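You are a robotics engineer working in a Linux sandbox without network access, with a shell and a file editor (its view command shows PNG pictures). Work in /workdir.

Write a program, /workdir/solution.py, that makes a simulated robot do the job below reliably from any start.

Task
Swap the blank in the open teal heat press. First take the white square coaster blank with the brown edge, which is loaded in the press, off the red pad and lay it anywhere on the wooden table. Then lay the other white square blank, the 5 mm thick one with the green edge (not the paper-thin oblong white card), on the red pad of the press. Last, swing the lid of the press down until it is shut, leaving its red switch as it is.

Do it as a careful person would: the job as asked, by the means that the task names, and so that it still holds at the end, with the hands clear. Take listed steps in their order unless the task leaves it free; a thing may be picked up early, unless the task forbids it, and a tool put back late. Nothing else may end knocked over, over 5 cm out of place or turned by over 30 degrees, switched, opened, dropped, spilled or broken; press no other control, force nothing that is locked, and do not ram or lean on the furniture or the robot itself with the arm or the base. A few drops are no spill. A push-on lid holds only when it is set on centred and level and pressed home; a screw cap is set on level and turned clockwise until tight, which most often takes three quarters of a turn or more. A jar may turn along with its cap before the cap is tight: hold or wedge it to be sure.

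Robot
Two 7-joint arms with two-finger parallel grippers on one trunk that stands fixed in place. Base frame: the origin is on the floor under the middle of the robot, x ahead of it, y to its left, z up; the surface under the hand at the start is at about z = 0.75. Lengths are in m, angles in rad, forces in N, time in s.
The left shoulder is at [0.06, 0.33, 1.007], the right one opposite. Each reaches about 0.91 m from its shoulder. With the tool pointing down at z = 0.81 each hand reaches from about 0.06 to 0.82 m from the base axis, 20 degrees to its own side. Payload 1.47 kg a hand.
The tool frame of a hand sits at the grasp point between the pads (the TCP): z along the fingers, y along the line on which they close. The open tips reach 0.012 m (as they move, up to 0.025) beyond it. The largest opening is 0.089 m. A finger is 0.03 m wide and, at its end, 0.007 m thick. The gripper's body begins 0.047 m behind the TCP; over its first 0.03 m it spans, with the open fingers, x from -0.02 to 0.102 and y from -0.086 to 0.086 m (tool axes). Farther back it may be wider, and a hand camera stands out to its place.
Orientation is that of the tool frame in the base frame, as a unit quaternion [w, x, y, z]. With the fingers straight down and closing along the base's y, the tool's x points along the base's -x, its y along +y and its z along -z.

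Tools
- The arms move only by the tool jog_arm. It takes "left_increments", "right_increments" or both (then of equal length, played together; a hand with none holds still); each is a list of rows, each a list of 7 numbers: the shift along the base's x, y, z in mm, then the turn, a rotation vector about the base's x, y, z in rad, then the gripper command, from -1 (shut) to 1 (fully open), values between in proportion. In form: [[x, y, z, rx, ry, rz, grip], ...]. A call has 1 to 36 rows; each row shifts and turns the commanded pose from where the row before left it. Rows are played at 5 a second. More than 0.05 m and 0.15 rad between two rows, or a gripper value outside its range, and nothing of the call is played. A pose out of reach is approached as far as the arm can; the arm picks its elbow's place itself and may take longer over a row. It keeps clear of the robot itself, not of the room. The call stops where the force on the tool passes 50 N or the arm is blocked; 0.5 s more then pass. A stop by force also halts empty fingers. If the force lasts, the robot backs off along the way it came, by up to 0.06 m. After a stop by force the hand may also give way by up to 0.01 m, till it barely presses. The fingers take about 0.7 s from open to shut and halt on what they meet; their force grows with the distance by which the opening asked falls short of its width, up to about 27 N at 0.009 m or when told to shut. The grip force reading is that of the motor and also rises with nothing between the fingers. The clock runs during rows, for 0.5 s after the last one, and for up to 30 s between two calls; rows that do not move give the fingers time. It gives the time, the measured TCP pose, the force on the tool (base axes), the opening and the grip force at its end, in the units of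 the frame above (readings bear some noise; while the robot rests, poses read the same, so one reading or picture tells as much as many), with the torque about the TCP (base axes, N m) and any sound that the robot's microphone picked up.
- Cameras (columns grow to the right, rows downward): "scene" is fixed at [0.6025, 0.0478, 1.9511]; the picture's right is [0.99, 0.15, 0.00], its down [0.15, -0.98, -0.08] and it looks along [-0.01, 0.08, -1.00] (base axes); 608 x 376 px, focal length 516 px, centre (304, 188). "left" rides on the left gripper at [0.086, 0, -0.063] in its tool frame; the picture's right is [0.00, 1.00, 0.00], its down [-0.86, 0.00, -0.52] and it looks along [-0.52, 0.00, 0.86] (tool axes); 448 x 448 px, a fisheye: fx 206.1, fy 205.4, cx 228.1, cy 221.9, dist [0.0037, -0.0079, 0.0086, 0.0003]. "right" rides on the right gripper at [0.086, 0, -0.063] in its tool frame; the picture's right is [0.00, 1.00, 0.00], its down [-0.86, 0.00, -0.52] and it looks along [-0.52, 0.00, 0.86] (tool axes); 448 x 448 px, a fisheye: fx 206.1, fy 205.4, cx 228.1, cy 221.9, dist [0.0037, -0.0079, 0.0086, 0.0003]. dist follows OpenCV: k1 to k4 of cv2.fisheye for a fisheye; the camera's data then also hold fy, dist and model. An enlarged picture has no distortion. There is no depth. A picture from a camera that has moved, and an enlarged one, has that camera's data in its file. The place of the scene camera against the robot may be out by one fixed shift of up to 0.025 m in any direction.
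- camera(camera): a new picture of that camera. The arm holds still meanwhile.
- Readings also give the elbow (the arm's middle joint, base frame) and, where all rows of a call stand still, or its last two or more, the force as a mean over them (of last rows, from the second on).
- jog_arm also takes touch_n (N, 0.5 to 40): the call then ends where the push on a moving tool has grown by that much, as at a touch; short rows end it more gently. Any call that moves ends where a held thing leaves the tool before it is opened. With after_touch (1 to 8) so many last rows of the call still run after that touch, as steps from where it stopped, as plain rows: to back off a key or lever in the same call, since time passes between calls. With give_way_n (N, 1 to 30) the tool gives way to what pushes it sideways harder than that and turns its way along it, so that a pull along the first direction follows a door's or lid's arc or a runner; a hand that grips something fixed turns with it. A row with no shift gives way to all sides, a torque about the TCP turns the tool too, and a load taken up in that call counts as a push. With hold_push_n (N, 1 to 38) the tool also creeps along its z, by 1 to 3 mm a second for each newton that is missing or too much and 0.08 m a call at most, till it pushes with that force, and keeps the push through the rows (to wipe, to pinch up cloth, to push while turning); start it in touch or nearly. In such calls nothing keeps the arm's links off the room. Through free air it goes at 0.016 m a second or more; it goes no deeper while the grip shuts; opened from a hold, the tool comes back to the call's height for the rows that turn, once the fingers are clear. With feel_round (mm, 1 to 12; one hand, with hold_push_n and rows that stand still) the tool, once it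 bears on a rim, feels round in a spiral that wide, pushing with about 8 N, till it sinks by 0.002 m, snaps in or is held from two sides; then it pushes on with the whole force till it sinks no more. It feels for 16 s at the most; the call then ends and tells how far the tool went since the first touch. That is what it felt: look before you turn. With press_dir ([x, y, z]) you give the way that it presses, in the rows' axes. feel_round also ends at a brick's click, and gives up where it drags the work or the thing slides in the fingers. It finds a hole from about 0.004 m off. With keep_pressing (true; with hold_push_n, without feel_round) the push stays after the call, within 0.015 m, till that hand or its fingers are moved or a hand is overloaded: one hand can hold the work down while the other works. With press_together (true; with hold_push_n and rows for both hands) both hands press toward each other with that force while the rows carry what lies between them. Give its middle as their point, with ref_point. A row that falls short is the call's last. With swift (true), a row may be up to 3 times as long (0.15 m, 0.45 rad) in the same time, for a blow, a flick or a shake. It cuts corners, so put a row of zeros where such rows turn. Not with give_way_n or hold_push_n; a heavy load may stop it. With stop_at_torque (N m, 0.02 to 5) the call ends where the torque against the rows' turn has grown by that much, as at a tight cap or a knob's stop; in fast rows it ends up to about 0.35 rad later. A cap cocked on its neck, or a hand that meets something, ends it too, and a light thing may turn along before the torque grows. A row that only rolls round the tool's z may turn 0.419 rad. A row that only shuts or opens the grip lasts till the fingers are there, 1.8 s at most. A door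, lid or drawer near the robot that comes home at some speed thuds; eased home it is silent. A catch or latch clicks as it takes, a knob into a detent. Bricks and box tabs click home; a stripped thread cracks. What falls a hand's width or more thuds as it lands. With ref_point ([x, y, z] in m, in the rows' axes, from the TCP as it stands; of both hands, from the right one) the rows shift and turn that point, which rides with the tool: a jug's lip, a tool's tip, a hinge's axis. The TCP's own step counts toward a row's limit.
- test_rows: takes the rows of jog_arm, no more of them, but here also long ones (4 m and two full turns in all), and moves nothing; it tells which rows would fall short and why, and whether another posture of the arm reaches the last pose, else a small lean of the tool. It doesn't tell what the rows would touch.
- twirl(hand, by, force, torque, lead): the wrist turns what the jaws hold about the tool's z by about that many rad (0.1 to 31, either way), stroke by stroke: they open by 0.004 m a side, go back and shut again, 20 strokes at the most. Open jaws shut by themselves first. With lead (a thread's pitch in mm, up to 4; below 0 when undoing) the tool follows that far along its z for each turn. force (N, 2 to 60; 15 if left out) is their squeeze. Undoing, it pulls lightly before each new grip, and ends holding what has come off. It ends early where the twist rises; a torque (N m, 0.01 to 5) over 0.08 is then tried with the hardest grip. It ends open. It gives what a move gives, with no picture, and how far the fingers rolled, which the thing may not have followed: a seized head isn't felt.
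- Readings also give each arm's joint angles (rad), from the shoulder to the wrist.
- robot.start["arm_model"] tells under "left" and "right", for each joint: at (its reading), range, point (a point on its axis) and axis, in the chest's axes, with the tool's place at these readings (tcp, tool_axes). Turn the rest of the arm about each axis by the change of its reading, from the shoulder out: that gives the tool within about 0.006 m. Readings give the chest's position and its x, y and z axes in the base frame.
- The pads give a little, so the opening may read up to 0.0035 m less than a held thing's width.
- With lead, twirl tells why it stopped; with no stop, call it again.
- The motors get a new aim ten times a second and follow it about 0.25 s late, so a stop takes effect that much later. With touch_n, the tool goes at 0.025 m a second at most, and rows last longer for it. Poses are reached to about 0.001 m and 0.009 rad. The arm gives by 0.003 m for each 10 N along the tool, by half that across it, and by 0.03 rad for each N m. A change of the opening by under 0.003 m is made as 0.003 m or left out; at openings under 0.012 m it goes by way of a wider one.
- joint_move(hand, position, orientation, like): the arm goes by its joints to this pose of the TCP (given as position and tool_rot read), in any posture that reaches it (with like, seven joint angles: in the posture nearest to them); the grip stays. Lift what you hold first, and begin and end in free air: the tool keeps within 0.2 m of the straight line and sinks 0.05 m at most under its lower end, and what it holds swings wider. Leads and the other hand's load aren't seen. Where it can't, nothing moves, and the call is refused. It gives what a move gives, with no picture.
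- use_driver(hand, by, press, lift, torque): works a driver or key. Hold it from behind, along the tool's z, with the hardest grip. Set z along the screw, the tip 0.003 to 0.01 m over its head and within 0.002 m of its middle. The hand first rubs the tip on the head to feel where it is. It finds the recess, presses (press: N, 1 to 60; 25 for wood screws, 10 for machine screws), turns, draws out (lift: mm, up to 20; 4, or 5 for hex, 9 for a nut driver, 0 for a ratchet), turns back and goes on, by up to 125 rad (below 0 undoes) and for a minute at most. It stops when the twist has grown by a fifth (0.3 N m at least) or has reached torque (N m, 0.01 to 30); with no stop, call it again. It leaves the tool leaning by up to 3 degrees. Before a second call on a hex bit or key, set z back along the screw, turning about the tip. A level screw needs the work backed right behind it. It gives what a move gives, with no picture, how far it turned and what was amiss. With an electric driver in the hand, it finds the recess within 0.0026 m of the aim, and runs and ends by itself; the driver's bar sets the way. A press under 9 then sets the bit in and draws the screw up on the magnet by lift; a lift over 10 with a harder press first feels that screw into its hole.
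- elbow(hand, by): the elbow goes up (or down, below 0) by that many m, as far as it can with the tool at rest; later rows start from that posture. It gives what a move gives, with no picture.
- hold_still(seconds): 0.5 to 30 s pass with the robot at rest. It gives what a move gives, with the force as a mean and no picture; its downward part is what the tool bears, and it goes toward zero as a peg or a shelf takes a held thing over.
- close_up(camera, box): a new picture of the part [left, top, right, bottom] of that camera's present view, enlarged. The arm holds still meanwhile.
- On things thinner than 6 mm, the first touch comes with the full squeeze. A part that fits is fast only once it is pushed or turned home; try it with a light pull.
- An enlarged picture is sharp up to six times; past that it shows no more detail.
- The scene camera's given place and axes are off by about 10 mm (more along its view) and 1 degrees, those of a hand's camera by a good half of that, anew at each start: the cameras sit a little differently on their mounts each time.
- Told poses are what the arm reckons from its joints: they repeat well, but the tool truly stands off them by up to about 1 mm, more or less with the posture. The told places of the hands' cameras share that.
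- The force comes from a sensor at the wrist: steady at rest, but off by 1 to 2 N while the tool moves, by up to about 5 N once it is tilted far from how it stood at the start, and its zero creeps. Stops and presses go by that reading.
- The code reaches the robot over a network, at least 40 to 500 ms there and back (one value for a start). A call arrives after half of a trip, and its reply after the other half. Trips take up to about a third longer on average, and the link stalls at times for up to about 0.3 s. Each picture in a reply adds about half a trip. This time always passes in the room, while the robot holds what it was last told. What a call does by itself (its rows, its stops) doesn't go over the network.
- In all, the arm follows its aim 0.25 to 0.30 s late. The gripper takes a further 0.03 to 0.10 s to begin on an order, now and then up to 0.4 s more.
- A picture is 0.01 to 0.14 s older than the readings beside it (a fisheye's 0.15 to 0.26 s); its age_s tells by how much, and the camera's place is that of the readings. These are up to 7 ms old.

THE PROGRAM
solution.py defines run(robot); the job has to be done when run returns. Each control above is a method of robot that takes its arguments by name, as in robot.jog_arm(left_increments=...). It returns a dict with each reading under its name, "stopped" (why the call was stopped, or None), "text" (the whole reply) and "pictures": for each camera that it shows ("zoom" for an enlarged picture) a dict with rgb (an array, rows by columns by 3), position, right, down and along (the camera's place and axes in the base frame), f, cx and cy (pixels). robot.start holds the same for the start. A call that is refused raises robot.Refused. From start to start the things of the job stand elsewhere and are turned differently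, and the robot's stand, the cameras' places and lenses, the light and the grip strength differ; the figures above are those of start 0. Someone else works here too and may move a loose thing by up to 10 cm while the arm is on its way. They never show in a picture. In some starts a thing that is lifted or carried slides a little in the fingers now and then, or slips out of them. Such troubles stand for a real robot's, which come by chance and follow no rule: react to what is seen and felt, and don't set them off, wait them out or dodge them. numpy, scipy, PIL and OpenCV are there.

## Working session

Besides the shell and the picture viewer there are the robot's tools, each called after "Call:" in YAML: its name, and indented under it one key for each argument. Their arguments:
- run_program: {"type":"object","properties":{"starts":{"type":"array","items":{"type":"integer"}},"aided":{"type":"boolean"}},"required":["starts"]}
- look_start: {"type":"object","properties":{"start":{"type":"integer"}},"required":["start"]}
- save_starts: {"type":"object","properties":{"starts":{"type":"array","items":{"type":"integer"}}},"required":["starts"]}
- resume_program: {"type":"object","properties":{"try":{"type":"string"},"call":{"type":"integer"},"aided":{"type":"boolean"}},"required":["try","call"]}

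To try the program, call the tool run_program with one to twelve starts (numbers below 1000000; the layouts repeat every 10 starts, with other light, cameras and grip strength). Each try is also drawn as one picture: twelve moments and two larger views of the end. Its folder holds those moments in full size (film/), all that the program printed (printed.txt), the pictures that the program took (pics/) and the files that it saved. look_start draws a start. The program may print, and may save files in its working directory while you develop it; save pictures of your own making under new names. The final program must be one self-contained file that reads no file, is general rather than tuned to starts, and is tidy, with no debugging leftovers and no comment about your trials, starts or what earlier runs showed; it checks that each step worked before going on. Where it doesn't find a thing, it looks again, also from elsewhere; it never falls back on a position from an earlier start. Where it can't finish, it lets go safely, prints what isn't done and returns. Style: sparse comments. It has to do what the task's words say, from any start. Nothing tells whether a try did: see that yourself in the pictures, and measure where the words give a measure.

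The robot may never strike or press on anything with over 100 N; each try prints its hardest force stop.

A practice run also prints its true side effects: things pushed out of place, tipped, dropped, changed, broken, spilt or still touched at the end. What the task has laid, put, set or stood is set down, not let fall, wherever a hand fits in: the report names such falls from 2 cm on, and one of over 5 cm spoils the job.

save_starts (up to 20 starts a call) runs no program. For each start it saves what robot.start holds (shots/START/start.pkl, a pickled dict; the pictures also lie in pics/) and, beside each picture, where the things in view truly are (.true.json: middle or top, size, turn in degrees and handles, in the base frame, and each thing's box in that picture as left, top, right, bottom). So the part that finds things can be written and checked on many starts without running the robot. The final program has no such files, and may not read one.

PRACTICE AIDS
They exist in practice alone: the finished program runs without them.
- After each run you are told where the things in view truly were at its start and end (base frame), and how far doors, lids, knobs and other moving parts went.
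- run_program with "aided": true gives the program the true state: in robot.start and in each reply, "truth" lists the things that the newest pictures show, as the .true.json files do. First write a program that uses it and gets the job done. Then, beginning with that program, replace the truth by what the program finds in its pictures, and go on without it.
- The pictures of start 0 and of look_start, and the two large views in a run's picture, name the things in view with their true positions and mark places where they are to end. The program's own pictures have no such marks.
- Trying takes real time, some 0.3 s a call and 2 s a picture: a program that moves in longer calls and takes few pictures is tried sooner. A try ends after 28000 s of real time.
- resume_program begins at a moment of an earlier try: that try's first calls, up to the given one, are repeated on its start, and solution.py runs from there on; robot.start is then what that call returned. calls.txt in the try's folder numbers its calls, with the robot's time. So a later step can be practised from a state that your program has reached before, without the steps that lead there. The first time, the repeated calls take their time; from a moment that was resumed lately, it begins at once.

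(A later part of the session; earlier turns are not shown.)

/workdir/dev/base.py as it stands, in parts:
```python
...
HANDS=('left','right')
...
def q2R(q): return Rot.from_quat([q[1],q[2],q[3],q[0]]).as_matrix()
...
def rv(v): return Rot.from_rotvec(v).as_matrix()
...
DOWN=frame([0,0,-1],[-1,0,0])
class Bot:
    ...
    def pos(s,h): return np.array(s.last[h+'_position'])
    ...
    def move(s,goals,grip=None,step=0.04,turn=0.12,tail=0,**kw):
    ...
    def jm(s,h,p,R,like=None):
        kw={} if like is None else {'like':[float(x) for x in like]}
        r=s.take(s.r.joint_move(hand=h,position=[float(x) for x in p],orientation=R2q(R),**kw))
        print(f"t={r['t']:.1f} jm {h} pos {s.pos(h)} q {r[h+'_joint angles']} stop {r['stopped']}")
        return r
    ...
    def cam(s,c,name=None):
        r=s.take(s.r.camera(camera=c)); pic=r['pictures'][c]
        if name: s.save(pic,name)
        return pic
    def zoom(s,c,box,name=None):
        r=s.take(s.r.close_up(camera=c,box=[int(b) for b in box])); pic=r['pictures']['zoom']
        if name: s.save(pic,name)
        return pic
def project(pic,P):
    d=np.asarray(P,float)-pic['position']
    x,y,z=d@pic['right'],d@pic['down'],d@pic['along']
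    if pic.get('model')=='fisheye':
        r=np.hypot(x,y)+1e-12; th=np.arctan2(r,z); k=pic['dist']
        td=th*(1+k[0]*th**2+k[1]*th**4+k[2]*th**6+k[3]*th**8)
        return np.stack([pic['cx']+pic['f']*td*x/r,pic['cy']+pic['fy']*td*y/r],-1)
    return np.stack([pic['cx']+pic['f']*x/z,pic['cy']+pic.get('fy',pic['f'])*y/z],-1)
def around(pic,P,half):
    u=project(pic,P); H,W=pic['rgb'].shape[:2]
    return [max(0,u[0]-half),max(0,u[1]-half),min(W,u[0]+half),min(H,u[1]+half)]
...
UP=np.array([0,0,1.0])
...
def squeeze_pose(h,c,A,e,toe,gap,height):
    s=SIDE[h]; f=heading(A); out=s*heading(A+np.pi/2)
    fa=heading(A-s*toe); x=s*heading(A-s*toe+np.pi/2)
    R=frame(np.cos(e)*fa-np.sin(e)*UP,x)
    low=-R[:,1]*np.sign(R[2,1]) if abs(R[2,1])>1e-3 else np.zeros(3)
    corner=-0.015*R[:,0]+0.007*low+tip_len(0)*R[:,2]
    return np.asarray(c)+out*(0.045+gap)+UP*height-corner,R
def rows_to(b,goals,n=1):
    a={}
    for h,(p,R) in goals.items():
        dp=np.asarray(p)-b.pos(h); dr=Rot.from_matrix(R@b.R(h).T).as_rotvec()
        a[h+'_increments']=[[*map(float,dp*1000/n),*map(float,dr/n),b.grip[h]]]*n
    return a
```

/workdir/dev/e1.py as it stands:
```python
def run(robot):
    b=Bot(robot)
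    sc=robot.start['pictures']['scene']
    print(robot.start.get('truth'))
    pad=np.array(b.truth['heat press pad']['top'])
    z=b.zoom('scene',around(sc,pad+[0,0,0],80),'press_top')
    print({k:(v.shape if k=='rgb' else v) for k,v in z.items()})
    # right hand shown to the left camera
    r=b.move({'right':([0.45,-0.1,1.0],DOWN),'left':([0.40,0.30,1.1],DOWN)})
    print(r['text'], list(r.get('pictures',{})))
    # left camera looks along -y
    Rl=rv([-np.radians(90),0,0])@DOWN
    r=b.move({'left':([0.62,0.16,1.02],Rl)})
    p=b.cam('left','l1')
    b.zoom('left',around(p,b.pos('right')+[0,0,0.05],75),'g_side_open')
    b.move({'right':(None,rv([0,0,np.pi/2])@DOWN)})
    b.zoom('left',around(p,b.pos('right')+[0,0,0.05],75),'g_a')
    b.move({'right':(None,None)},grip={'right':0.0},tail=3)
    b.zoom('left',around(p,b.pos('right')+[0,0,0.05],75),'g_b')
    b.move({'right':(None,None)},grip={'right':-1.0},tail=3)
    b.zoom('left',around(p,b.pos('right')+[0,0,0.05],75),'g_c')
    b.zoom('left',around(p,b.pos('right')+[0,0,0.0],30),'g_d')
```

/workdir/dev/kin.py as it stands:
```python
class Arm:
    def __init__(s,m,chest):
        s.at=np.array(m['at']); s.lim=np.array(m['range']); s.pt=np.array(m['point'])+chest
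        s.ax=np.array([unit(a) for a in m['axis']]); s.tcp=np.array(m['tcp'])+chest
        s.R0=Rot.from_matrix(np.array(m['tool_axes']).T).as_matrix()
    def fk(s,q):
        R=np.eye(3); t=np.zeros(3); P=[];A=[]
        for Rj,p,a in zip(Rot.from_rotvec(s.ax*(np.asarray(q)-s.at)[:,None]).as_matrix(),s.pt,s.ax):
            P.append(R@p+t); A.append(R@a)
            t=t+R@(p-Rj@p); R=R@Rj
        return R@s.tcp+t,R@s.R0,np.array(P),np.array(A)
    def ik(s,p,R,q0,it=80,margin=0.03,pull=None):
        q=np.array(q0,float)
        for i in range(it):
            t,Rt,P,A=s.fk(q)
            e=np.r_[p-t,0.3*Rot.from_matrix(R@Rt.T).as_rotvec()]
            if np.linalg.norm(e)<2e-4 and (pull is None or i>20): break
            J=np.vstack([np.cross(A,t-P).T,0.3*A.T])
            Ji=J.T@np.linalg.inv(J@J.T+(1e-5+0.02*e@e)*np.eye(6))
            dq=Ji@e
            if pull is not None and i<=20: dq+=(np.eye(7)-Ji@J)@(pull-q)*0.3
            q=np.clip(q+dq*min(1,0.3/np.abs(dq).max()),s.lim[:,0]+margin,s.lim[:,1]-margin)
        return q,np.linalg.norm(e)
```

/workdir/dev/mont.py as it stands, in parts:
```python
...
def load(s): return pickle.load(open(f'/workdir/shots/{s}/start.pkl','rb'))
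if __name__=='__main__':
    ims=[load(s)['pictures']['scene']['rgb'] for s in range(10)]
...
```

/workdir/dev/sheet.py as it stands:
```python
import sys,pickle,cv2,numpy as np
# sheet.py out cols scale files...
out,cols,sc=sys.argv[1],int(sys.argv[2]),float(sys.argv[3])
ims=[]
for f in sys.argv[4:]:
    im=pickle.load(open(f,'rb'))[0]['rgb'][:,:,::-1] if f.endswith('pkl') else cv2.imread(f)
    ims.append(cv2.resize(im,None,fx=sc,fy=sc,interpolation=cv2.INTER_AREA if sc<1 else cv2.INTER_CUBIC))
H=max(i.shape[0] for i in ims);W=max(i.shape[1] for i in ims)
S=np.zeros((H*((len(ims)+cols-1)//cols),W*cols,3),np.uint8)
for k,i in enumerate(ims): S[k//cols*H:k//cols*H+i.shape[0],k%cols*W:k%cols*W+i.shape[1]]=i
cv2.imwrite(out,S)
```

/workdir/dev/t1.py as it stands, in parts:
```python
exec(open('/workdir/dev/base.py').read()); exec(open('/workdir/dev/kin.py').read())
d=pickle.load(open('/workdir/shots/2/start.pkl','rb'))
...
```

View /workdir/dev/v.png

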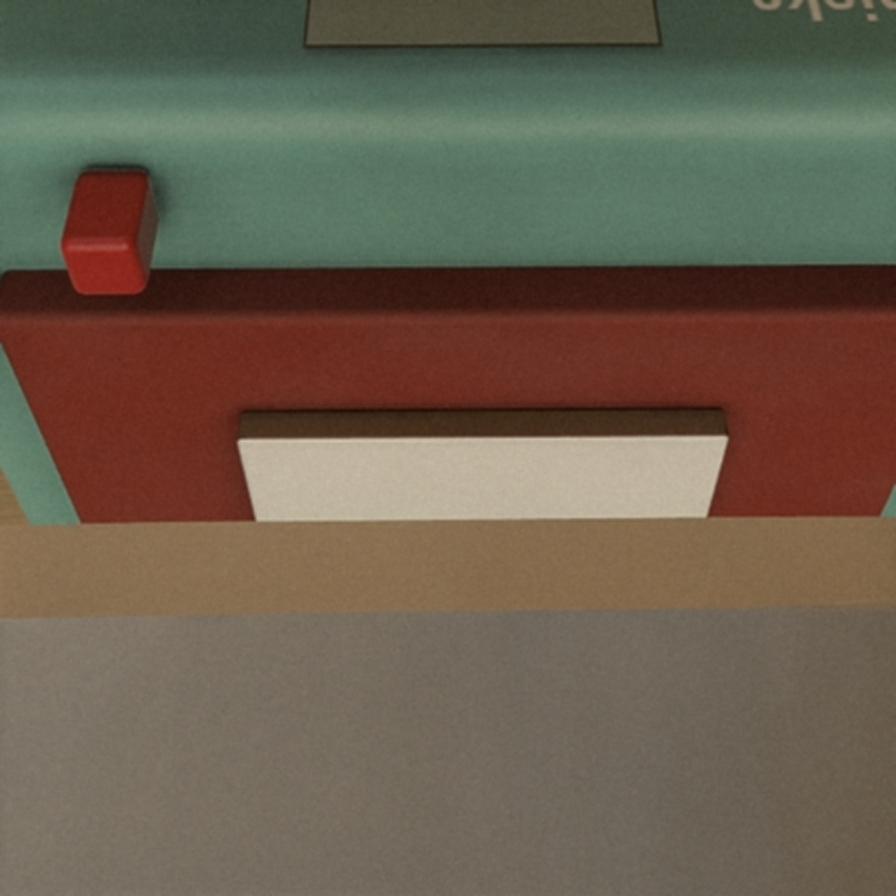

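```bash
cd /workdir; cat > dev/e3.py <<'E'
def run(robot):
    b=Bot(robot)
    arms={h:Arm(robot.start['arm_model'][h],np.array(robot.start['chest position'])) for h in HANDS}
    seed={'left':[0.2,0.2,0,1.9,0,0.8,1.7],'right':[0.4,0.2,0,1.9,0,0.8,1.9]}
    pad=np.array(b.truth['heat press pad']['top'])
    g=b.truth['green edged coaster blank']; c=np.array(g['centre']); c[2]=0.75
    A=(np.radians(g['yaw'])+np.pi/4)%(np.pi/2)-np.pi/4
    b.move({'right':([0.42,-0.25,1.1],DOWN),'left':([0.42,0.25,1.1],DOWN)},grip={h:-1.0 for h in HANDS})
    e=np.radians(50); toe=np.radians(4)
    P=lambda c,gap,hh,A=A:{h:squeeze_pose(h,c,A,e,toe,gap,hh) for h in HANDS}
    for h,(p,R) in P([0.55,0,0.75],0.12,0.2,0).items():
        q,err=arms[h].ik(p,R,seed[h]); print(q,err)
        b.jm(h,p,R,q)
    r=b.move(P(c,0.1,0.15)); print(r['left_joint angles'],r['right_joint angles'])
    for gap in (0.02,0.0,-0.01,-0.02):
        print(gap,robot.test_rows(**rows_to(b,P(c,gap,0.0)))['text'])
    for q,AA in [((0.736,0.213),4),((0.787,0.175),6),((0.794,0.145),4),((0.766,0.063),-6),((0.734,-0.063),-6),((0.782,0.067),-3)]:
        print(q,robot.test_rows(**rows_to(b,P([q[0],q[1],0.8],0,0.0,np.radians(AA))))['text'])
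    b.move(P(c,0.012,0.012))
    b.cam('scene','s0')
    G=P(c,0.012,-0.006); dz={}
    for h in HANDS:
        b.move({h:G[h]},touch_n=3,step=0.003)
        dz[h]=b.pos(h)[2]-P(c,0.012,0)[h][0][2]; print('touch',h,dz[h])
    if max(map(abs,dz.values()))>0.005: return
    Q=lambda c,gap,hh:{h:(p+UP*dz[h],R) for h,(p,R) in P(c,gap,hh).items()}
    b.move(Q(c,0.012,0.001))
    for gap in (0.002,0,-0.001,-0.002,-0.003):
        b.move(Q(c,gap,0.001),tail=2)
    b.cam('left','l0')
    b.move(Q(c,-0.003,0.02),step=0.005,tail=2)
    b.cam('left','l1'); print(b.truth['green edged coaster blank'])
    b.move(Q(c,-0.003,0.06),step=0.01,tail=2)
    robot.hold_still(seconds=5)
    b.cam('left','l2'); print(b.truth['green edged coaster blank'])
    b.cam('scene','s1')
    b.move(Q(c,-0.003,0.001),step=0.01,tail=2)
    b.move(Q(c,0.01,0.001),step=0.01,tail=2)
    b.move(Q(c,0.02,0.1))
    b.cam('left','l3'); print(b.truth['green edged coaster blank'])
E
cat dev/base.py dev/kin.py dev/e3.py > solution.py
```

```text
(no output)
```

Call:
run_program:
  starts: [2]
  aided: true

```text
start 2: the program ran to its end; ended at 47 s after 35 calls; force stops 0; side effects: green edged coaster blank was let fall 2 cm into its place; picture: runs/005_start2/film.png
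truly, at the start (base frame, m): brown edged coaster blank middle [0.742, 0.125, 0.802], turned 180.0 degrees; craft table top [0.668, 0.43, 0.75], turned 180.0 degrees; green edged coaster blank middle [0.513, -0.114, 0.752], turned -162.0 degrees; heat press pad top [0.742, 0.125, 0.799], turned 180.0 degrees; heat press lid middle [0.844, 0.124, 0.93], turned to 79.9 degrees (shut -1.0, open 80.0)
truly, at the end (base frame, m): brown edged coaster blank middle [0.742, 0.125, 0.802], turned 180.0 degrees; craft table top [0.668, 0.43, 0.75], turned 180.0 degrees; green edged coaster blank middle [0.512, -0.113, 0.752], turned -161.0 degrees; heat press pad top [0.742, 0.125, 0.799], turned 180.0 degrees; heat press lid middle [0.844, 0.124, 0.93], turned to 79.9 degrees (shut -1.0, open 80.0); sponge middle [0.583, -0.354, 0.766]; heat press switch middle [0.635, 0.066, 0.798], slid to 0.0 (shut 0.0, open 0.016); brush water glass middle [0.735, -0.165, 0.8], turned 180.0 degrees; flower transfer sheet middle [0.696, -0.05, 0.75], turned -76.0 degrees; art brush middle [0.713, -0.355, 0.755], turned -95.0 degrees; flower transfer sheet middle [0.801, -0.056, 0.75], turned -103.0 degrees; heat press middle [0.747, 0.125, 0.795], turned 180.0 degrees; water jug middle [0.868, -0.246, 0.82], turned -150.0 degrees; heat press platen middle [0.822, 0.124, 0.935], turned to -0.0 degrees (shut -2.0, open 2.0)
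truly, parts that move: heat press lid turns from -1 (shut) to 80 (open) degrees: 79.9 at the start, 79.9 to 79.9 on the way, 79.9 at the end; heat press switch slides from 0 (shut) to 16 (open) mm: 0 at the start, 0 to 0 on the way, 0 at the end; heat press platen turns from -2 (shut) to 2 (open) degrees: -0 at the start, -0 to -0 on the way, -0 at the end
 -0.1] open 0.0 gf 17.0 stop None
t=26.3 right pos [ 0.5229 -0.1762  0.7727] err 0.8mm 0.007 F [-0.5 -0.3  0.1] open 0.0 gf 19.2 stop None
t=27.6 left pos [ 0.4854 -0.0592  0.7725] err 0.4mm 0.004 F [ 0.2  0.  -0.1] open 0.0 gf 17.0 stop None
t=27.6 right pos [ 0.5234 -0.1751  0.7726] err 0.7mm 0.001 F [-0.2 -0.7  0.2] open 0.0 gf 18.5 stop None
t=28.8 left pos [ 0.4859 -0.0587  0.7729] err 1.4mm 0.005 F [-0.7  2.6  0.1] open 0.0 gf 17.2 stop None
t=28.8 right pos [ 0.5235 -0.1742  0.7725] err 1.0mm 0.002 F [ 0.3 -3.2  0.3] open 0.0 gf 16.9 stop None
t=30.1 left pos [ 0.4861 -0.0595  0.7726] err 1.6mm 0.008 F [-1.3  4.6  0.2] open 0.0 gf 16.4 stop None
t=30.1 right pos [ 0.5229 -0.1747  0.7726] err 2.1mm 0.007 F [ 0.9 -4.7  0.1] open 0.0 gf 17.1 stop None
t=31.3 left pos [ 0.4871 -0.0594  0.7724] err 2.7mm 0.009 F [-2.7  8.2  0.8] open 0.0 gf 17.0 stop None
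t=31.3 right pos [ 0.5232 -0.1746  0.7726] err 3.1mm 0.009 F [ 2.  -9.   0.6] open 0.0 gf 17.2 stop None
t=33.3 left pos [ 0.487  -0.0587  0.7909] err 3.5mm 0.006 F [-3.4 11.  -0.6] open 0.0 gf 16.6 stop None
t=33.3 right pos [ 0.5226 -0.1742  0.7919] err 2.6mm 0.006 F [  3.  -11.3   0.1] open 0.0 gf 17.1 stop None
{'name': 'green edged coaster blank', 'centre': [0.514, -0.114, 0.771], 'size': [0.09, 0.09, 0.005], 'yaw': -164.0, 'tilt': 1, 'foot_top_z': [0.768, 0.775]}
t=35.6 left pos [ 0.4863 -0.0591  0.8308] err 3.1mm 0.012 F [-4.6 15.1 -0.3] open 0.0 gf 16.8 stop None
t=35.6 right pos [ 0.5226 -0.1744  0.8307] err 2.9mm 0.012 F [  4.3 -15.1  -0.1] open 0.0 gf 17.0 stop None
{'name': 'green edged coaster blank', 'centre': [0.514, -0.114, 0.811], 'size': [0.09, 0.09, 0.005], 'yaw': -163.0, 'tilt': 1, 'foot_top_z': [0.808, 0.814]}
t=43.8 left pos [ 0.4857 -0.0594  0.7727] err 2.7mm 0.008 F [-5.8 17.4  0.6] open 0.0 gf 17.4 stop None
t=43.8 right pos [ 0.5238 -0.1743  0.7728] err 3.1mm 0.008 F [  5.8 -18.3   0.2] open 0.0 gf 17.2 stop None
t=45.2 left pos [ 0.4819 -0.0601  0.7754] err 10.8mm 0.019 F [-2.5  6.8  0. ] open 0.0 gf 17.2 stop None
t=45.2 right pos [ 0.5236 -0.1748  0.7733] err 9.6mm 0.022 F [ 2.3 -7.3  0. ] open 0.0 gf 16.8 stop None
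t=46.5 left pos [ 0.4794 -0.0436  0.8733] err 3.8mm 0.018 F [ 0.  -0.1  0. ] open 0.0 gf 17.3 stop None
t=46.5 right pos [ 0.5258 -0.1886  0.871 ] err 6.1mm 0.013 F [-0.5 -0.4  0.4] open 0.0 gf 18.6 stop None
{'name': 'green edged coaster blank', 'centre': [0.512, -0.113, 0.752], 'size': [0.09, 0.09, 0.005], 'yaw': -161.0, 'tilt': 0, 'foot_top_z': [0.75, 0.755]}
```

```bash
cd /workdir/runs/005_start2; head -n 42 printed.txt | cut -c1-300
```

```text
t=2.0 right pos [ 0.4191 -0.2501  1.1004] err 1.0mm 0.005 F [-0.3 -0.2  0.1] open 0.0 gf 19.2 stop None
t=2.0 left pos [0.4195 0.2506 1.1002] err 0.8mm 0.006 F [-0.3 -0.4  0.1] open 0.0 gf 16.8 stop None
[ 0.0756 -0.2031  0.1923  2.5206 -0.6169  0.164   2.3553] 7.433378622941078e-07
t=8.6 jm left pos [0.5404 0.1809 0.9728] q [0.058, -0.206, 0.209, 2.524, -0.621, 0.162, 2.358] stop None
[ 0.211  -0.1974  0.0524  2.5119 -0.6991  0.1799  2.4164] 9.478323416914886e-05
t=15.3 jm right pos [ 0.5405 -0.181   0.9726] q [0.152, -0.201, 0.112, 2.517, -0.661, 0.173, 2.391] stop None
t=17.2 left pos [0.4545 0.0353 0.9234] err 0.8mm 0.007 F [-0.1 -0.3  0. ] open 0.0 gf 16.9 stop None
t=17.2 right pos [ 0.5545 -0.2694  0.9235] err 0.7mm 0.002 F [-0.7 -0.4  0.2] open 0.0 gf 19.2 stop None
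[-0.691, -0.38, 1.457, 2.398, -0.508, 0.475, 3.065] [1.283, -0.262, -1.204, 2.618, 0.051, -0.044, 1.14]
0.02 every row is in reach
0.0 every row is in reach
-0.01 every row is in reach
-0.02 every row is in reach
(0.736, 0.213) every row is in reach
(0.787, 0.175) every row is in reach
(0.794, 0.145) every row is in reach
(0.766, 0.063) every row is in reach
(0.734, -0.063) every row is in reach
(0.782, 0.067) every row is in reach
t=20.0 left pos [ 0.4829 -0.0475  0.785 ] err 1.1mm 0.002 F [ 0.4 -0.3  0.4] open 0.0 gf 17.0 stop None
t=20.0 right pos [ 0.5267 -0.1854  0.7855] err 0.7mm 0.005 F [-0.8 -0.2 -0.1] open 0.0 gf 18.3 stop None
t=22.1 left pos [ 0.4815 -0.048   0.7719] err 4.9mm 0.004 F [ 0.  -0.1  0.6] open 0.0 gf 16.9 stop stopped in row 6 (left hand): the force on the tool changed by as much as was asked; the commanded pose now lies on the row's line, as far along as the tool got
touch left -0.0011610624171677353
t=24.3 right pos [ 0.5269 -0.186   0.7716] err 4.5mm 0.002 F [-0.5 -0.5  0.7] open 0.0 gf 18.8 stop stopped in row 7 (right hand): the force on the tool changed by as much as was asked; the commanded pose now lies on the row's line, as far along as the tool got
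touch right -0.0014610624171678133
t=25.1 left pos [ 0.4819 -0.0475  0.7731] err 0.3mm 0.004 F [ 0.3 -0.1  0. ] open 0.0 gf 17.2 stop None
t=25.1 right pos [ 0.5269 -0.1862  0.7726] err 0.3mm 0.002 F [-0.6 -0.4  0.2] open 0.0 gf 18.9 stop None
t=26.3 left pos [ 0.485  -0.0571  0.7729] err 0.1mm 0.007 F [ 0.2 -0.3 -0.1] open 0.0 gf 17.0 stop None
t=26.3 right pos [ 0.5229 -0.1762  0.7727] err 0.8mm 0.007 F [-0.5 -0.3  0.1] open 0.0 gf 19.2 stop None
t=27.6 left pos [ 0.4854 -0.0592  0.7725] err 0.4mm 0.004 F [ 0.2  0.  -0.1] open 0.0 gf 17.0 stop None
t=27.6 right pos [ 0.5234 -0.1751  0.7726] err 0.7mm 0.001 F [-0.2 -0.7  0.2] open 0.0 gf 18.5 stop None
t=28.8 left pos [ 0.4859 -0.0587  0.7729] err 1.4mm 0.005 F [-0.7  2.6  0.1] open 0.0 gf 17.2 stop None
t=28.8 right pos [ 0.5235 -0.1742  0.7725] err 1.0mm 0.002 F [ 0.3 -3.2  0.3] open 0.0 gf 16.9 stop None
t=30.1 left pos [ 0.4861 -0.0595  0.7726] err 1.6mm 0.008 F [-1.3  4.6  0.2] open 0.0 gf 16.4 stop None
t=30.1 right pos [ 0.5229 -0.1747  0.7726] err 2.1mm 0.007 F [ 0.9 -4.7  0.1] open 0.0 gf 17.1 stop None
t=31.3 left pos [ 0.4871 -0.0594  0.7724] err 2.7mm 0.009 F [-2.7  8.2  0.8] open 0.0 gf 17.0 stop None
t=31.3 right pos [ 0.5232 -0.1746  0.7726] err 3.1mm 0.009 F [ 2.  -9.   0.6] open 0.0 gf 17.2 stop None
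t=33.3 left pos [ 0.487  -0.0587  0.7909] err 3.5mm 0.006 F [-3.4 11.  -0.6] open 0.0 gf 16.6 stop None
t=33.3 right pos [ 0.5226 -0.1742  0.7919] err 2.6mm 0.006 F [  3.  -11.3   0.1] open 0.0 gf 17.1 stop None
{'name': 'green edged coaster blank', 'centre': [0.514, -0.114, 0.771], 'size': [0.09, 0.09, 0.005], 'yaw': -164.0, 'tilt': 1, 'foot_top_z': [0.768, 0.775]}
t=35.6 left pos [ 0.4863 -0.0591  0.8308] err 3.1mm 0.012 F [-4.6 15.1 -0.3] open 0.0 gf 16.8 stop None
t=35.6 right pos [ 0.5226 -0.1744  0.8307] err 2.9mm 0.012 F [  4.3 -15.1  -0.1] open 0.0 gf 17.0 stop None
```

```bash
cd /workdir/runs/005_start2; python3 ../../dev/sheet.py /workdir/dev/v.png 3 1 s0.pkl s1.pkl l0.pkl l2.pkl l3.pkl; ls film
```

```text
00_0s.png
01_9s.png
02_15s.png
03_15s.png
04_20s.png
05_26s.png
06_31s.png
07_41s.png
08_41s.png
09_41s.png
10_47s.png
11_47s.png
```

View /workdir/dev/v.png

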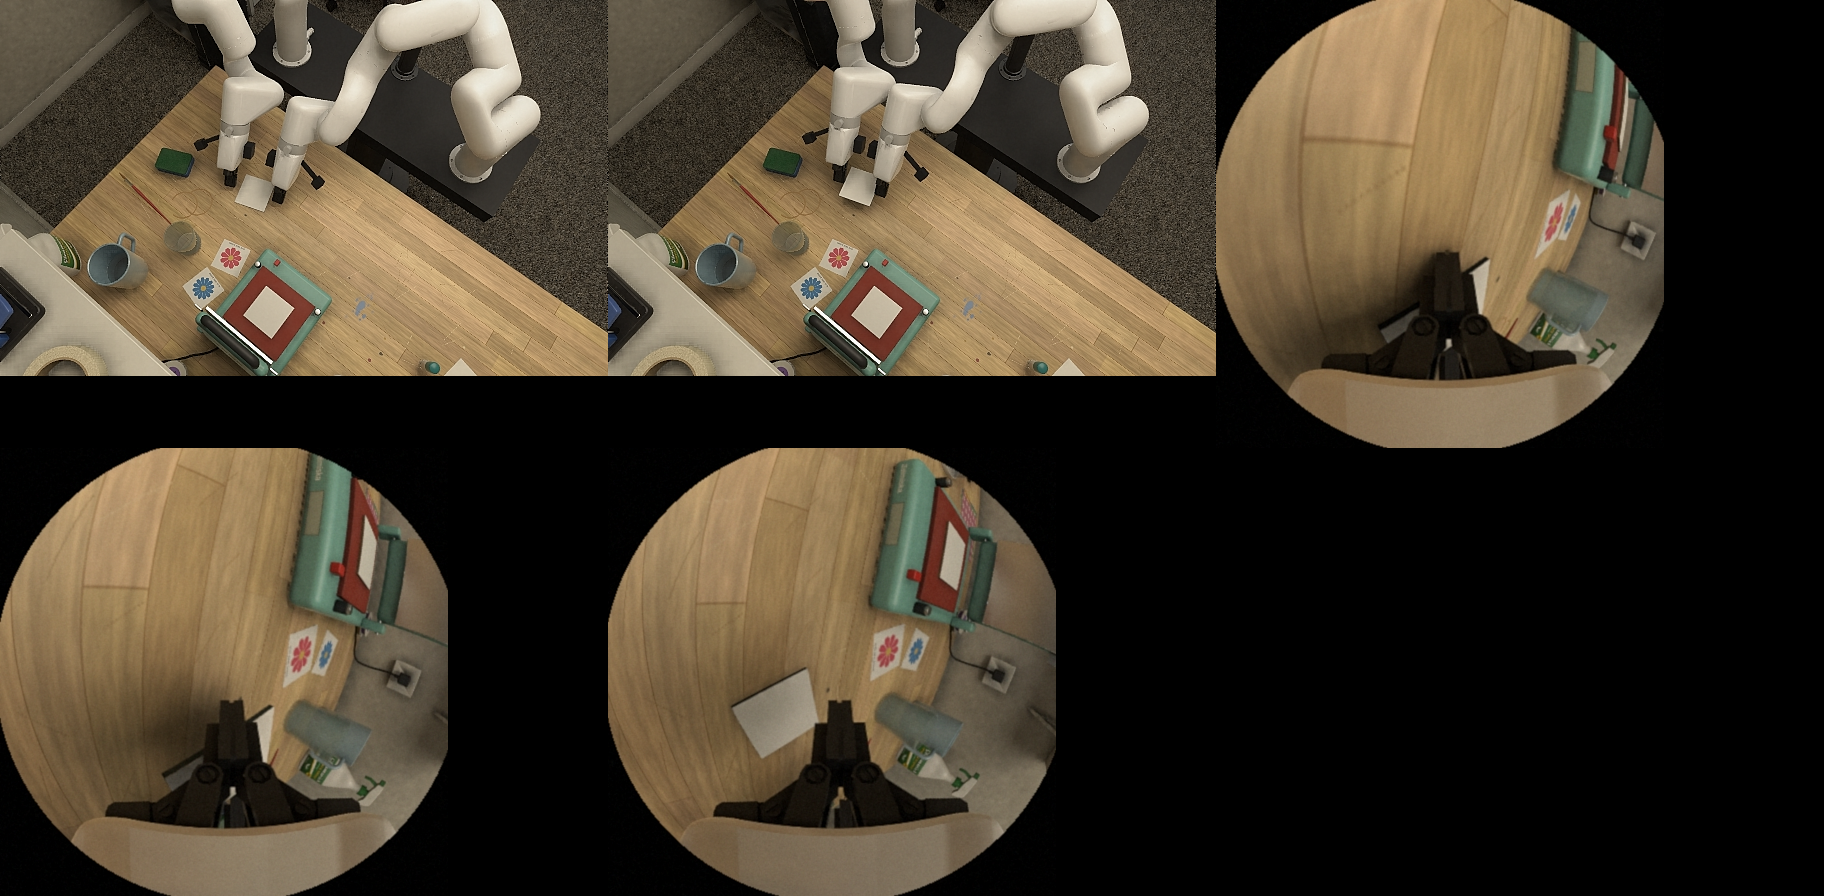

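View /workdir/runs/005_start2/film.png

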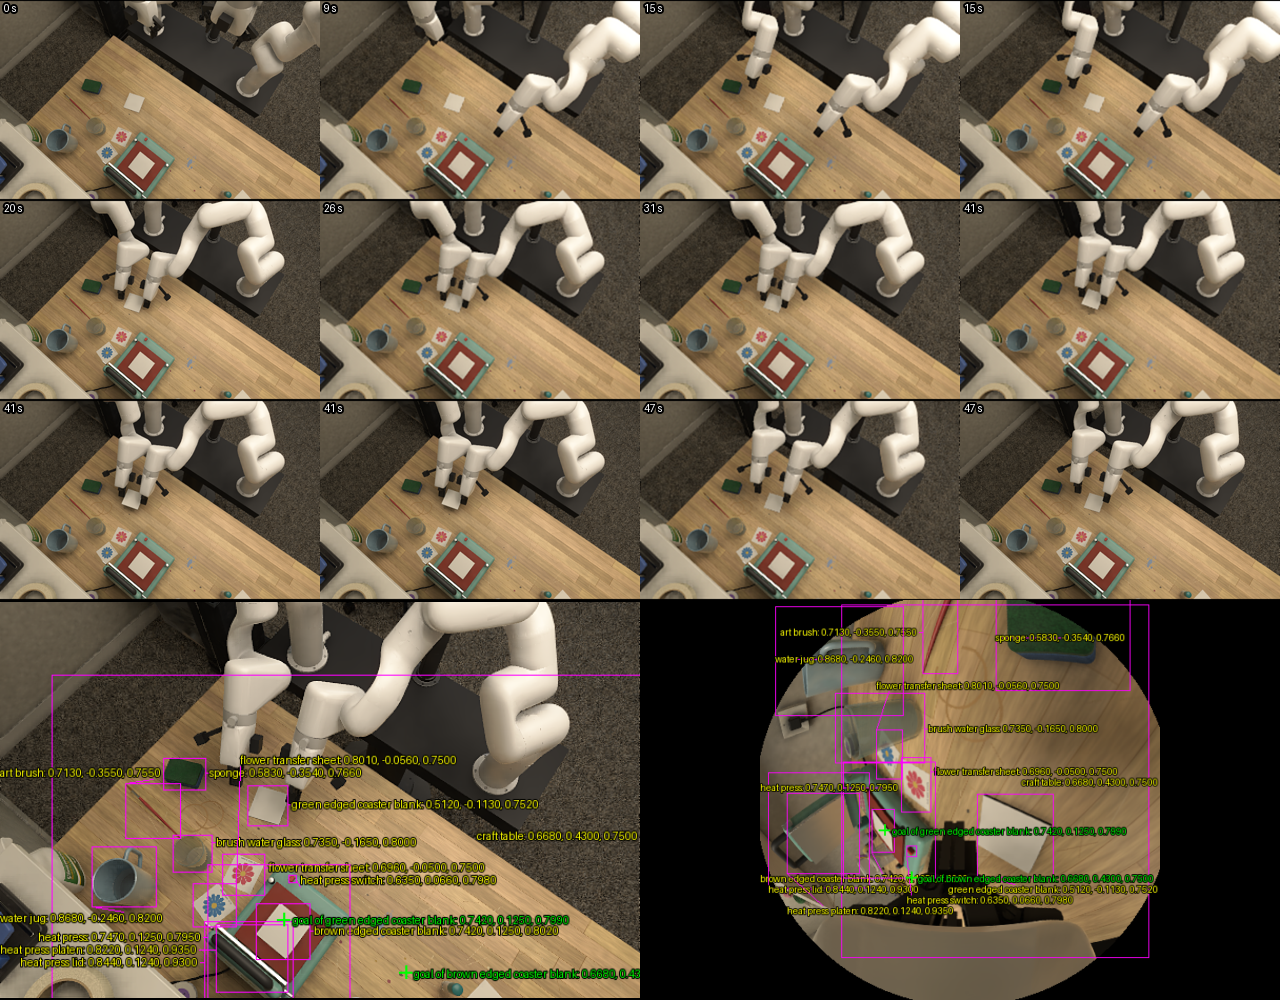

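```bash
cd /workdir; cat > dev/t2.py <<'E'
exec(open('/workdir/dev/base.py').read())
def rect(pic,o,u,v,ru,rv_,s=2500):
    U,V=np.meshgrid(np.arange(ru[0],ru[1],1/s),np.arange(rv_[0],rv_[1],1/s))
    P=np.asarray(o)+U[...,None]*np.asarray(u)+V[...,None]*np.asarray(v)
    m=project(pic,P).astype(np.float32)
    im=cv2.remap(pic['rgb'],m[...,0],m[...,1],cv2.INTER_CUBIC)[:,:,::-1].copy()
    for a in np.arange(np.ceil(ru[0]/0.02)*0.02,ru[1],0.02):
        x=int((a-ru[0])*s); cv2.line(im,(x,0),(x,im.shape[0]),(255,255,0) if abs(a)<1e-6 else (90,200,90),1); cv2.putText(im,f'{a*1000:.0f}',(x+2,12),0,0.4,(255,0,0))
    for a in np.arange(np.ceil(rv_[0]/0.02)*0.02,rv_[1],0.02):
        y=int((a-rv_[0])*s); cv2.line(im,(0,y),(im.shape[1],y),(255,255,0) if abs(a)<1e-6 else (90,200,90),1); cv2.putText(im,f'{a*1000:.0f}',(2,y-2),0,0.4,(255,0,0))
    return im
if __name__=='__main__':
    ims=[]
    for n,ax in (('g_side_open',0),('g_c',1)):
        pic,st=pickle.load(open(f'/workdir/runs/002_start0/{n}.pkl','rb'))
        R=q2R(st['right_tool_rot']); ims.append(rect(pic,st['right_position'],R[:,ax],R[:,2],(-0.11,0.11),(-0.2,0.04)))
    cv2.imwrite('/workdir/dev/v.png',np.hstack(ims))
E
python3 dev/t2.py
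```

```text
(no output)
```

View /workdir/dev/v.png

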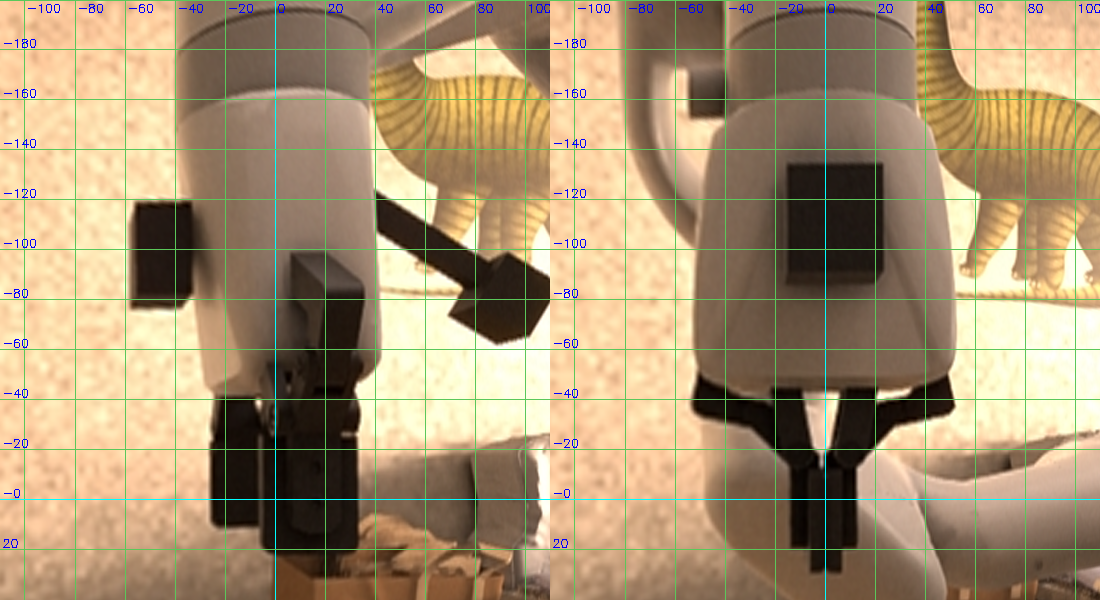

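```bash
cd /workdir; cat > dev/e4.py <<'E'
def run(robot):
    b=Bot(robot)
    arms={h:Arm(robot.start['arm_model'][h],np.array(robot.start['chest position'])) for h in HANDS}
    seed={'left':[0.2,0.2,0,1.9,0,0.8,1.7],'right':[0.4,0.2,0,1.9,0,0.8,1.9]}
    pad=np.array(b.truth['heat press pad']['top'])
    b.move({'right':([0.42,-0.25,1.1],DOWN),'left':([0.42,0.25,1.1],DOWN)},grip={h:-1.0 for h in HANDS})
    e=np.radians(50); toe=np.radians(4)
    P=lambda c,gap,hh,A=0,e=e:{h:squeeze_pose(h,c,A,e,toe,gap,hh) for h in HANDS}
    for h,(p,R) in P([0.55,0.05,0.75],0.12,0.2,0).items():
        q,err=arms[h].ik(p,R,seed[h])
        b.jm(h,p,R,q)
    for k,(off,gap,ee) in enumerate([([-0.16,0,0.03],0.05,50),([-0.08,0,0.12],0.03,50),([-0.05,0,0.2],0.12,30)]):
        b.move(P(pad+off,gap,0,0,np.radians(ee)))
        for h in HANDS:
            pic=b.cam(h,f'v{k}{h}')
            if k<2: b.zoom(h,around(pic,pad+[-0.02,0,0.0],75),f'z{k}{h}')
            else: b.zoom(h,around(pic,pad+[0.07,0,0.2],95),f'z{k}{h}')
E
cat dev/base.py dev/kin.py dev/e4.py > solution.py
```

```text
(no output)
```

Call:
run_program:
  starts: [2]
  aided: true

```text
start 2: the program ran to its end; ended at 23 s after 18 calls; force stops 0; side effects: none; picture: runs/006_start2/film.png
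truly, at the start (base frame, m): brown edged coaster blank middle [0.742, 0.125, 0.802], turned 180.0 degrees; craft table top [0.668, 0.43, 0.75], turned 180.0 degrees; green edged coaster blank middle [0.513, -0.114, 0.752], turned -162.0 degrees; heat press pad top [0.742, 0.125, 0.799], turned 180.0 degrees; heat press lid middle [0.844, 0.124, 0.93], turned to 79.9 degrees (shut -1.0, open 80.0)
truly, at the end (base frame, m): brown edged coaster blank middle [0.742, 0.125, 0.802], turned 180.0 degrees; craft table top [0.668, 0.43, 0.75], turned 180.0 degrees; green edged coaster blank middle [0.513, -0.114, 0.752], turned -162.0 degrees; heat press pad top [0.742, 0.125, 0.799], turned 180.0 degrees; heat press lid middle [0.844, 0.124, 0.93], turned to 79.9 degrees (shut -1.0, open 80.0); colored pencil middle [0.805, 0.367, 0.82], turned 175.0 degrees; heat press platen middle [0.822, 0.124, 0.935], turned to -0.0 degrees (shut -2.0, open 2.0); colored pencil middle [0.806, 0.374, 0.82], turned 180.0 degrees; colored pencil middle [0.806, 0.382, 0.82], turned -176.0 degrees; heat press switch middle [0.635, 0.066, 0.798], slid to 0.0 (shut 0.0, open 0.016); brush water glass middle [0.735, -0.165, 0.8], turned 180.0 degrees; pen pot middle [0.789, 0.374, 0.799], turned 180.0 degrees; flower transfer sheet middle [0.696, -0.05, 0.75], turned -76.0 degrees; flower transfer sheet middle [0.801, -0.056, 0.75], turned -103.0 degrees; glue stick middle [0.61, 0.506, 0.798], turned 180.0 degrees; heat press middle [0.747, 0.125, 0.795], turned 180.0 degrees
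truly, parts that move: heat press lid turns from -1 (shut) to 80 (open) degrees: 79.9 at the start, 79.9 to 79.9 on the way, 79.9 at the end; heat press switch slides from 0 (shut) to 16 (open) mm: 0 at the start, 0 to 0 on the way, 0 at the end; heat press platen turns from -2 (shut) to 2 (open) degrees: -0 at the start, -0 to -0 on the way, -0 at the end
t=2.2 right pos [ 0.4196 -0.2504  1.0999] err 0.6mm 0.003 F [-0.1  0.   0.1] open 0.0 gf 19.0 stop None
t=2.2 left pos [0.4193 0.2508 1.1003] err 1.1mm 0.003 F [-0.3 -0.1  0.3] open 0.0 gf 17.1 stop None
t=8.4 jm left pos [0.5408 0.2304 0.9732] q [0.031, -0.248, 0.141, 2.594, -0.384, 0.108, 2.049] stop None
t=15.3 jm right pos [ 0.5411 -0.1303  0.9728] q [0.232, -0.136, 0.148, 2.424, -0.806, 0.255, 2.615] stop None
t=17.9 left pos [0.5729 0.2362 0.8518] err 0.6mm 0.009 F [ 0.1 -0.2  0.3] open 0.0 gf 16.9 stop None
t=17.9 right pos [0.5731 0.0144 0.8528] err 0.8mm 0.004 F [-0.6  0.2  0. ] open 0.0 gf 17.9 stop None
t=20.2 left pos [0.6533 0.2163 0.9426] err 0.9mm 0.005 F [ 0.1 -0.3  0.3] open 0.0 gf 17.2 stop None
t=20.2 right pos [0.6525 0.0335 0.9422] err 0.9mm 0.001 F [-0.7 -0.2  0.2] open 0.0 gf 18.8 stop None
t=22.4 left pos [0.6747 0.3058 1.0176] err 1.1mm 0.005 F [ 0.  -0.1 -0.2] open 0.0 gf 16.6 stop None
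t=22.4 right pos [ 0.6753 -0.0561  1.0173] err 0.3mm 0.004 F [-0.9  0.1  0.4] open 0.0 gf 19.0 stop None
```

```bash
cd /workdir/runs/006_start2; python3 ../../dev/sheet.py /workdir/dev/v.png 4 1 z0left.pkl z0right.pkl z1left.pkl z1right.pkl z2left.pkl z2right.pkl v1left.pkl v1right.pkl
```

```text
(no output)
```

View /workdir/dev/v.png

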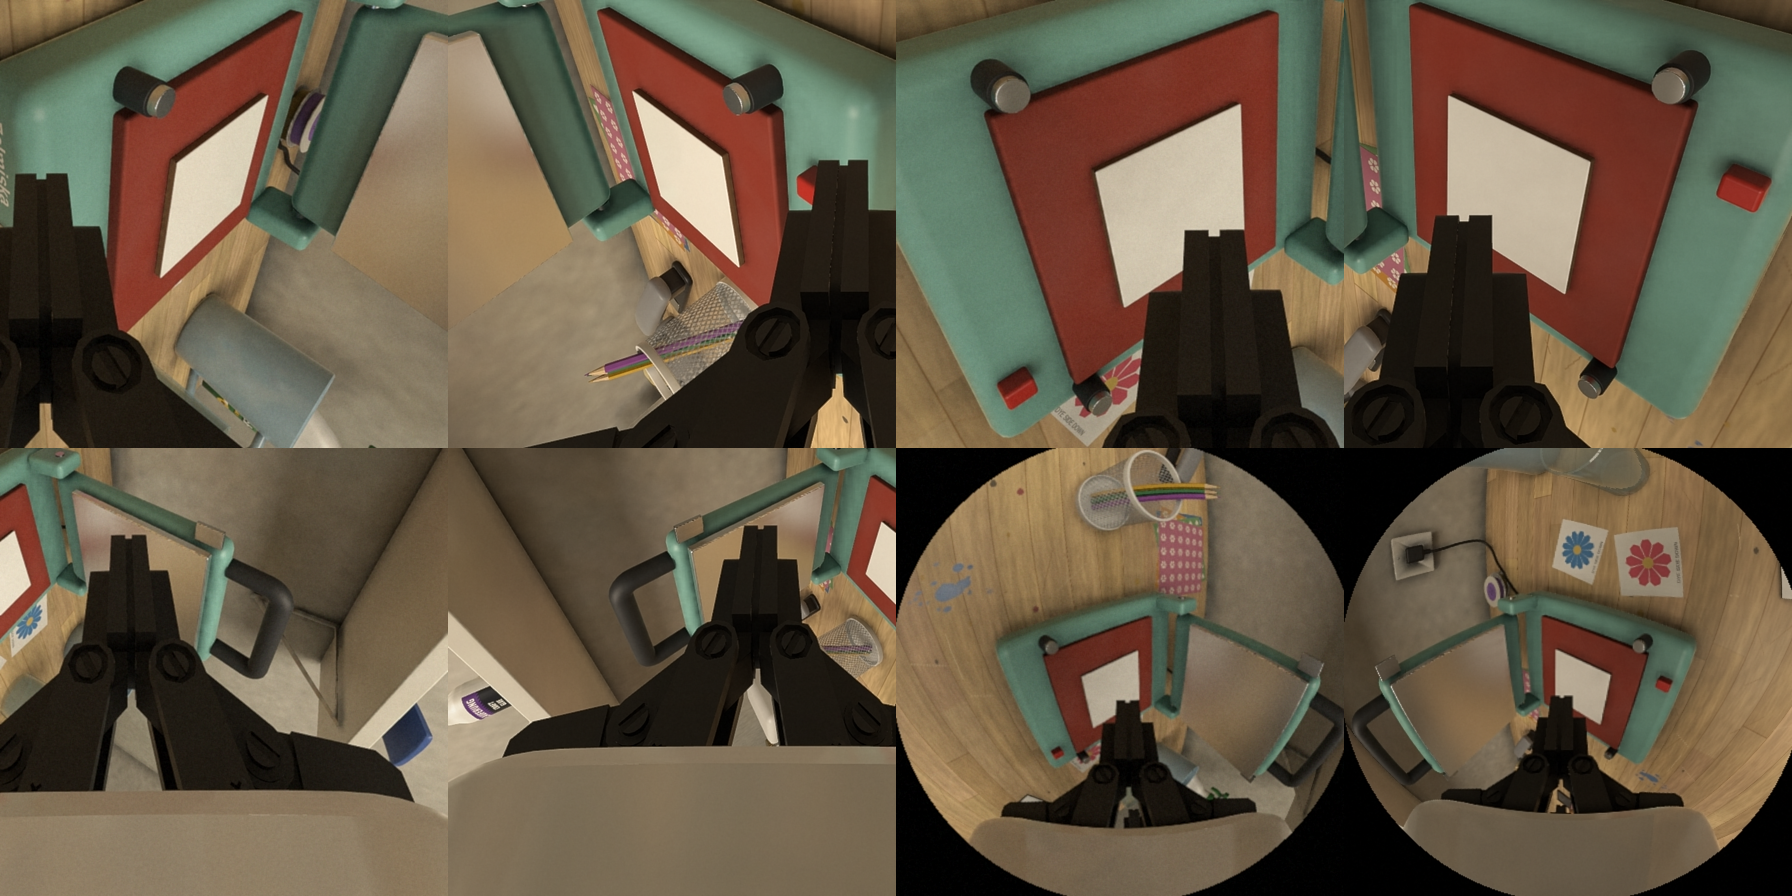

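```bash
cd /workdir; cat > dev/t3.py <<'E'
exec(open('/workdir/dev/base.py').read())
from scipy.optimize import least_squares
pad=np.array([0.742,0.125,0.7995])
L=lambda n:pickle.load(open(f'/workdir/runs/006_start2/{n}.pkl','rb'))[0]
obs={'z0left':([((-75,80,0),(116,111)),((75,80,0),(303,13)),((-45,45,5),(176,161)),((45,45,5),(266,95)),((45,-45,5),(243,208)),((-45,-45,5),(161,277))],{'lp':(160,101)}),
'z1left':([((-75,80,0),(91,117)),((75,80,0),(381,14)),((75,-80,0),(381,248)),((-75,-80,0),(179,380)),((-45,45,5),(200,170)),((45,45,5),(345,103)),((-45,-45,5),(228,307))],{'lp':(116,95),'rp':(204,403)}),
'z0right':([((-75,-80,0),(777-448,105)),((75,-80,0),(599-448,10)),((-45,-45,5),(723-448,154)),((45,-45,5),(634-448,91)),((45,45,5),(654-448,199)),((-45,45,5),(743-448,266))],{'rp':(737-448,98)}),
'z1right':([((-75,-80,0),(1695-1344,106)),((75,-80,0),(1411-1344,4)),((-75,80,0),(1617-1344,363)),((-45,-45,5),(1590-1344,160)),((45,-45,5),(1448-1344,95)),((-45,45,5),(1565-1344,293))],{'rp':(1669-1344,85),'lp':(1591-1344,383)})}
def adj(pic,x):
    q=dict(pic); R=rv(x[3:]); q['position']=pic['position']+x[:3]
    for k in('right','down','along'): q[k]=R@pic[k]
    return q
cams={}
for n,(pts,_) in obs.items():
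    pic=L(n); P=pad+np.array([p for p,_ in pts])/1000; U=np.array([u for _,u in pts])
    r=least_squares(lambda x:np.r_[(project(adj(pic,x),P)-U).ravel(),x[:3]/0.006,x[3:]/0.01],np.zeros(6))
    cams[n]=adj(pic,r.x); print(n,r.x,np.abs(r.fun[:-6]).max())
for k in('lp','rp'):
    r=least_squares(lambda X:np.concatenate([project(cams[n],X)-o[1][k] for n,o in obs.items() if k in o[1]]),pad)
    print(k,(r.x-pad)*1000,np.abs(r.fun).max())
exec(open('/workdir/dev/t2.py').read().split("if __name__")[0])
piv=np.array([0.857,0.124,0.824]); a=np.radians(79.9); al=np.array([-np.cos(a),0,np.sin(a)]); up=np.array([np.sin(a),0,np.cos(a)])
ims=[rect(L('v1left'),piv+0.006*up,[0,1,0],al,(-0.12,0.12),(0.0,0.29),2000),rect(pickle.load(open('/workdir/runs/003_start2/v2.pkl','rb'))[0],piv-0.018*up,[0,1,0],al,(-0.12,0.12),(0.0,0.29),2000),rect(L('z2left'),piv+0.006*up,[0,1,0],al,(-0.12,0.12),(0.0,0.29),2000)]
cv2.imwrite('/workdir/dev/v.png',np.hstack(ims))
E
python3 dev/t3.py
```

```text
z0left [ 0.0064 -0.0126  0.0068  0.0473  0.0273  0.0116] 5.625865633535113
z1left [ 0.0069 -0.0086 -0.0065  0.0201  0.0159  0.0042] 7.693738696068948
z0right [ 0.0014  0.0104  0.0084 -0.0285  0.03   -0.0104] 5.473787905223048
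z1right [ 0.0018  0.0051 -0.0077  0.01    0.0112  0.0029] 7.600498395169183
lp [-69.1828  91.0142  12.8023] 2.727772756924196
rp [-69.8749 -91.2131  13.5638] 3.88644456208975
```

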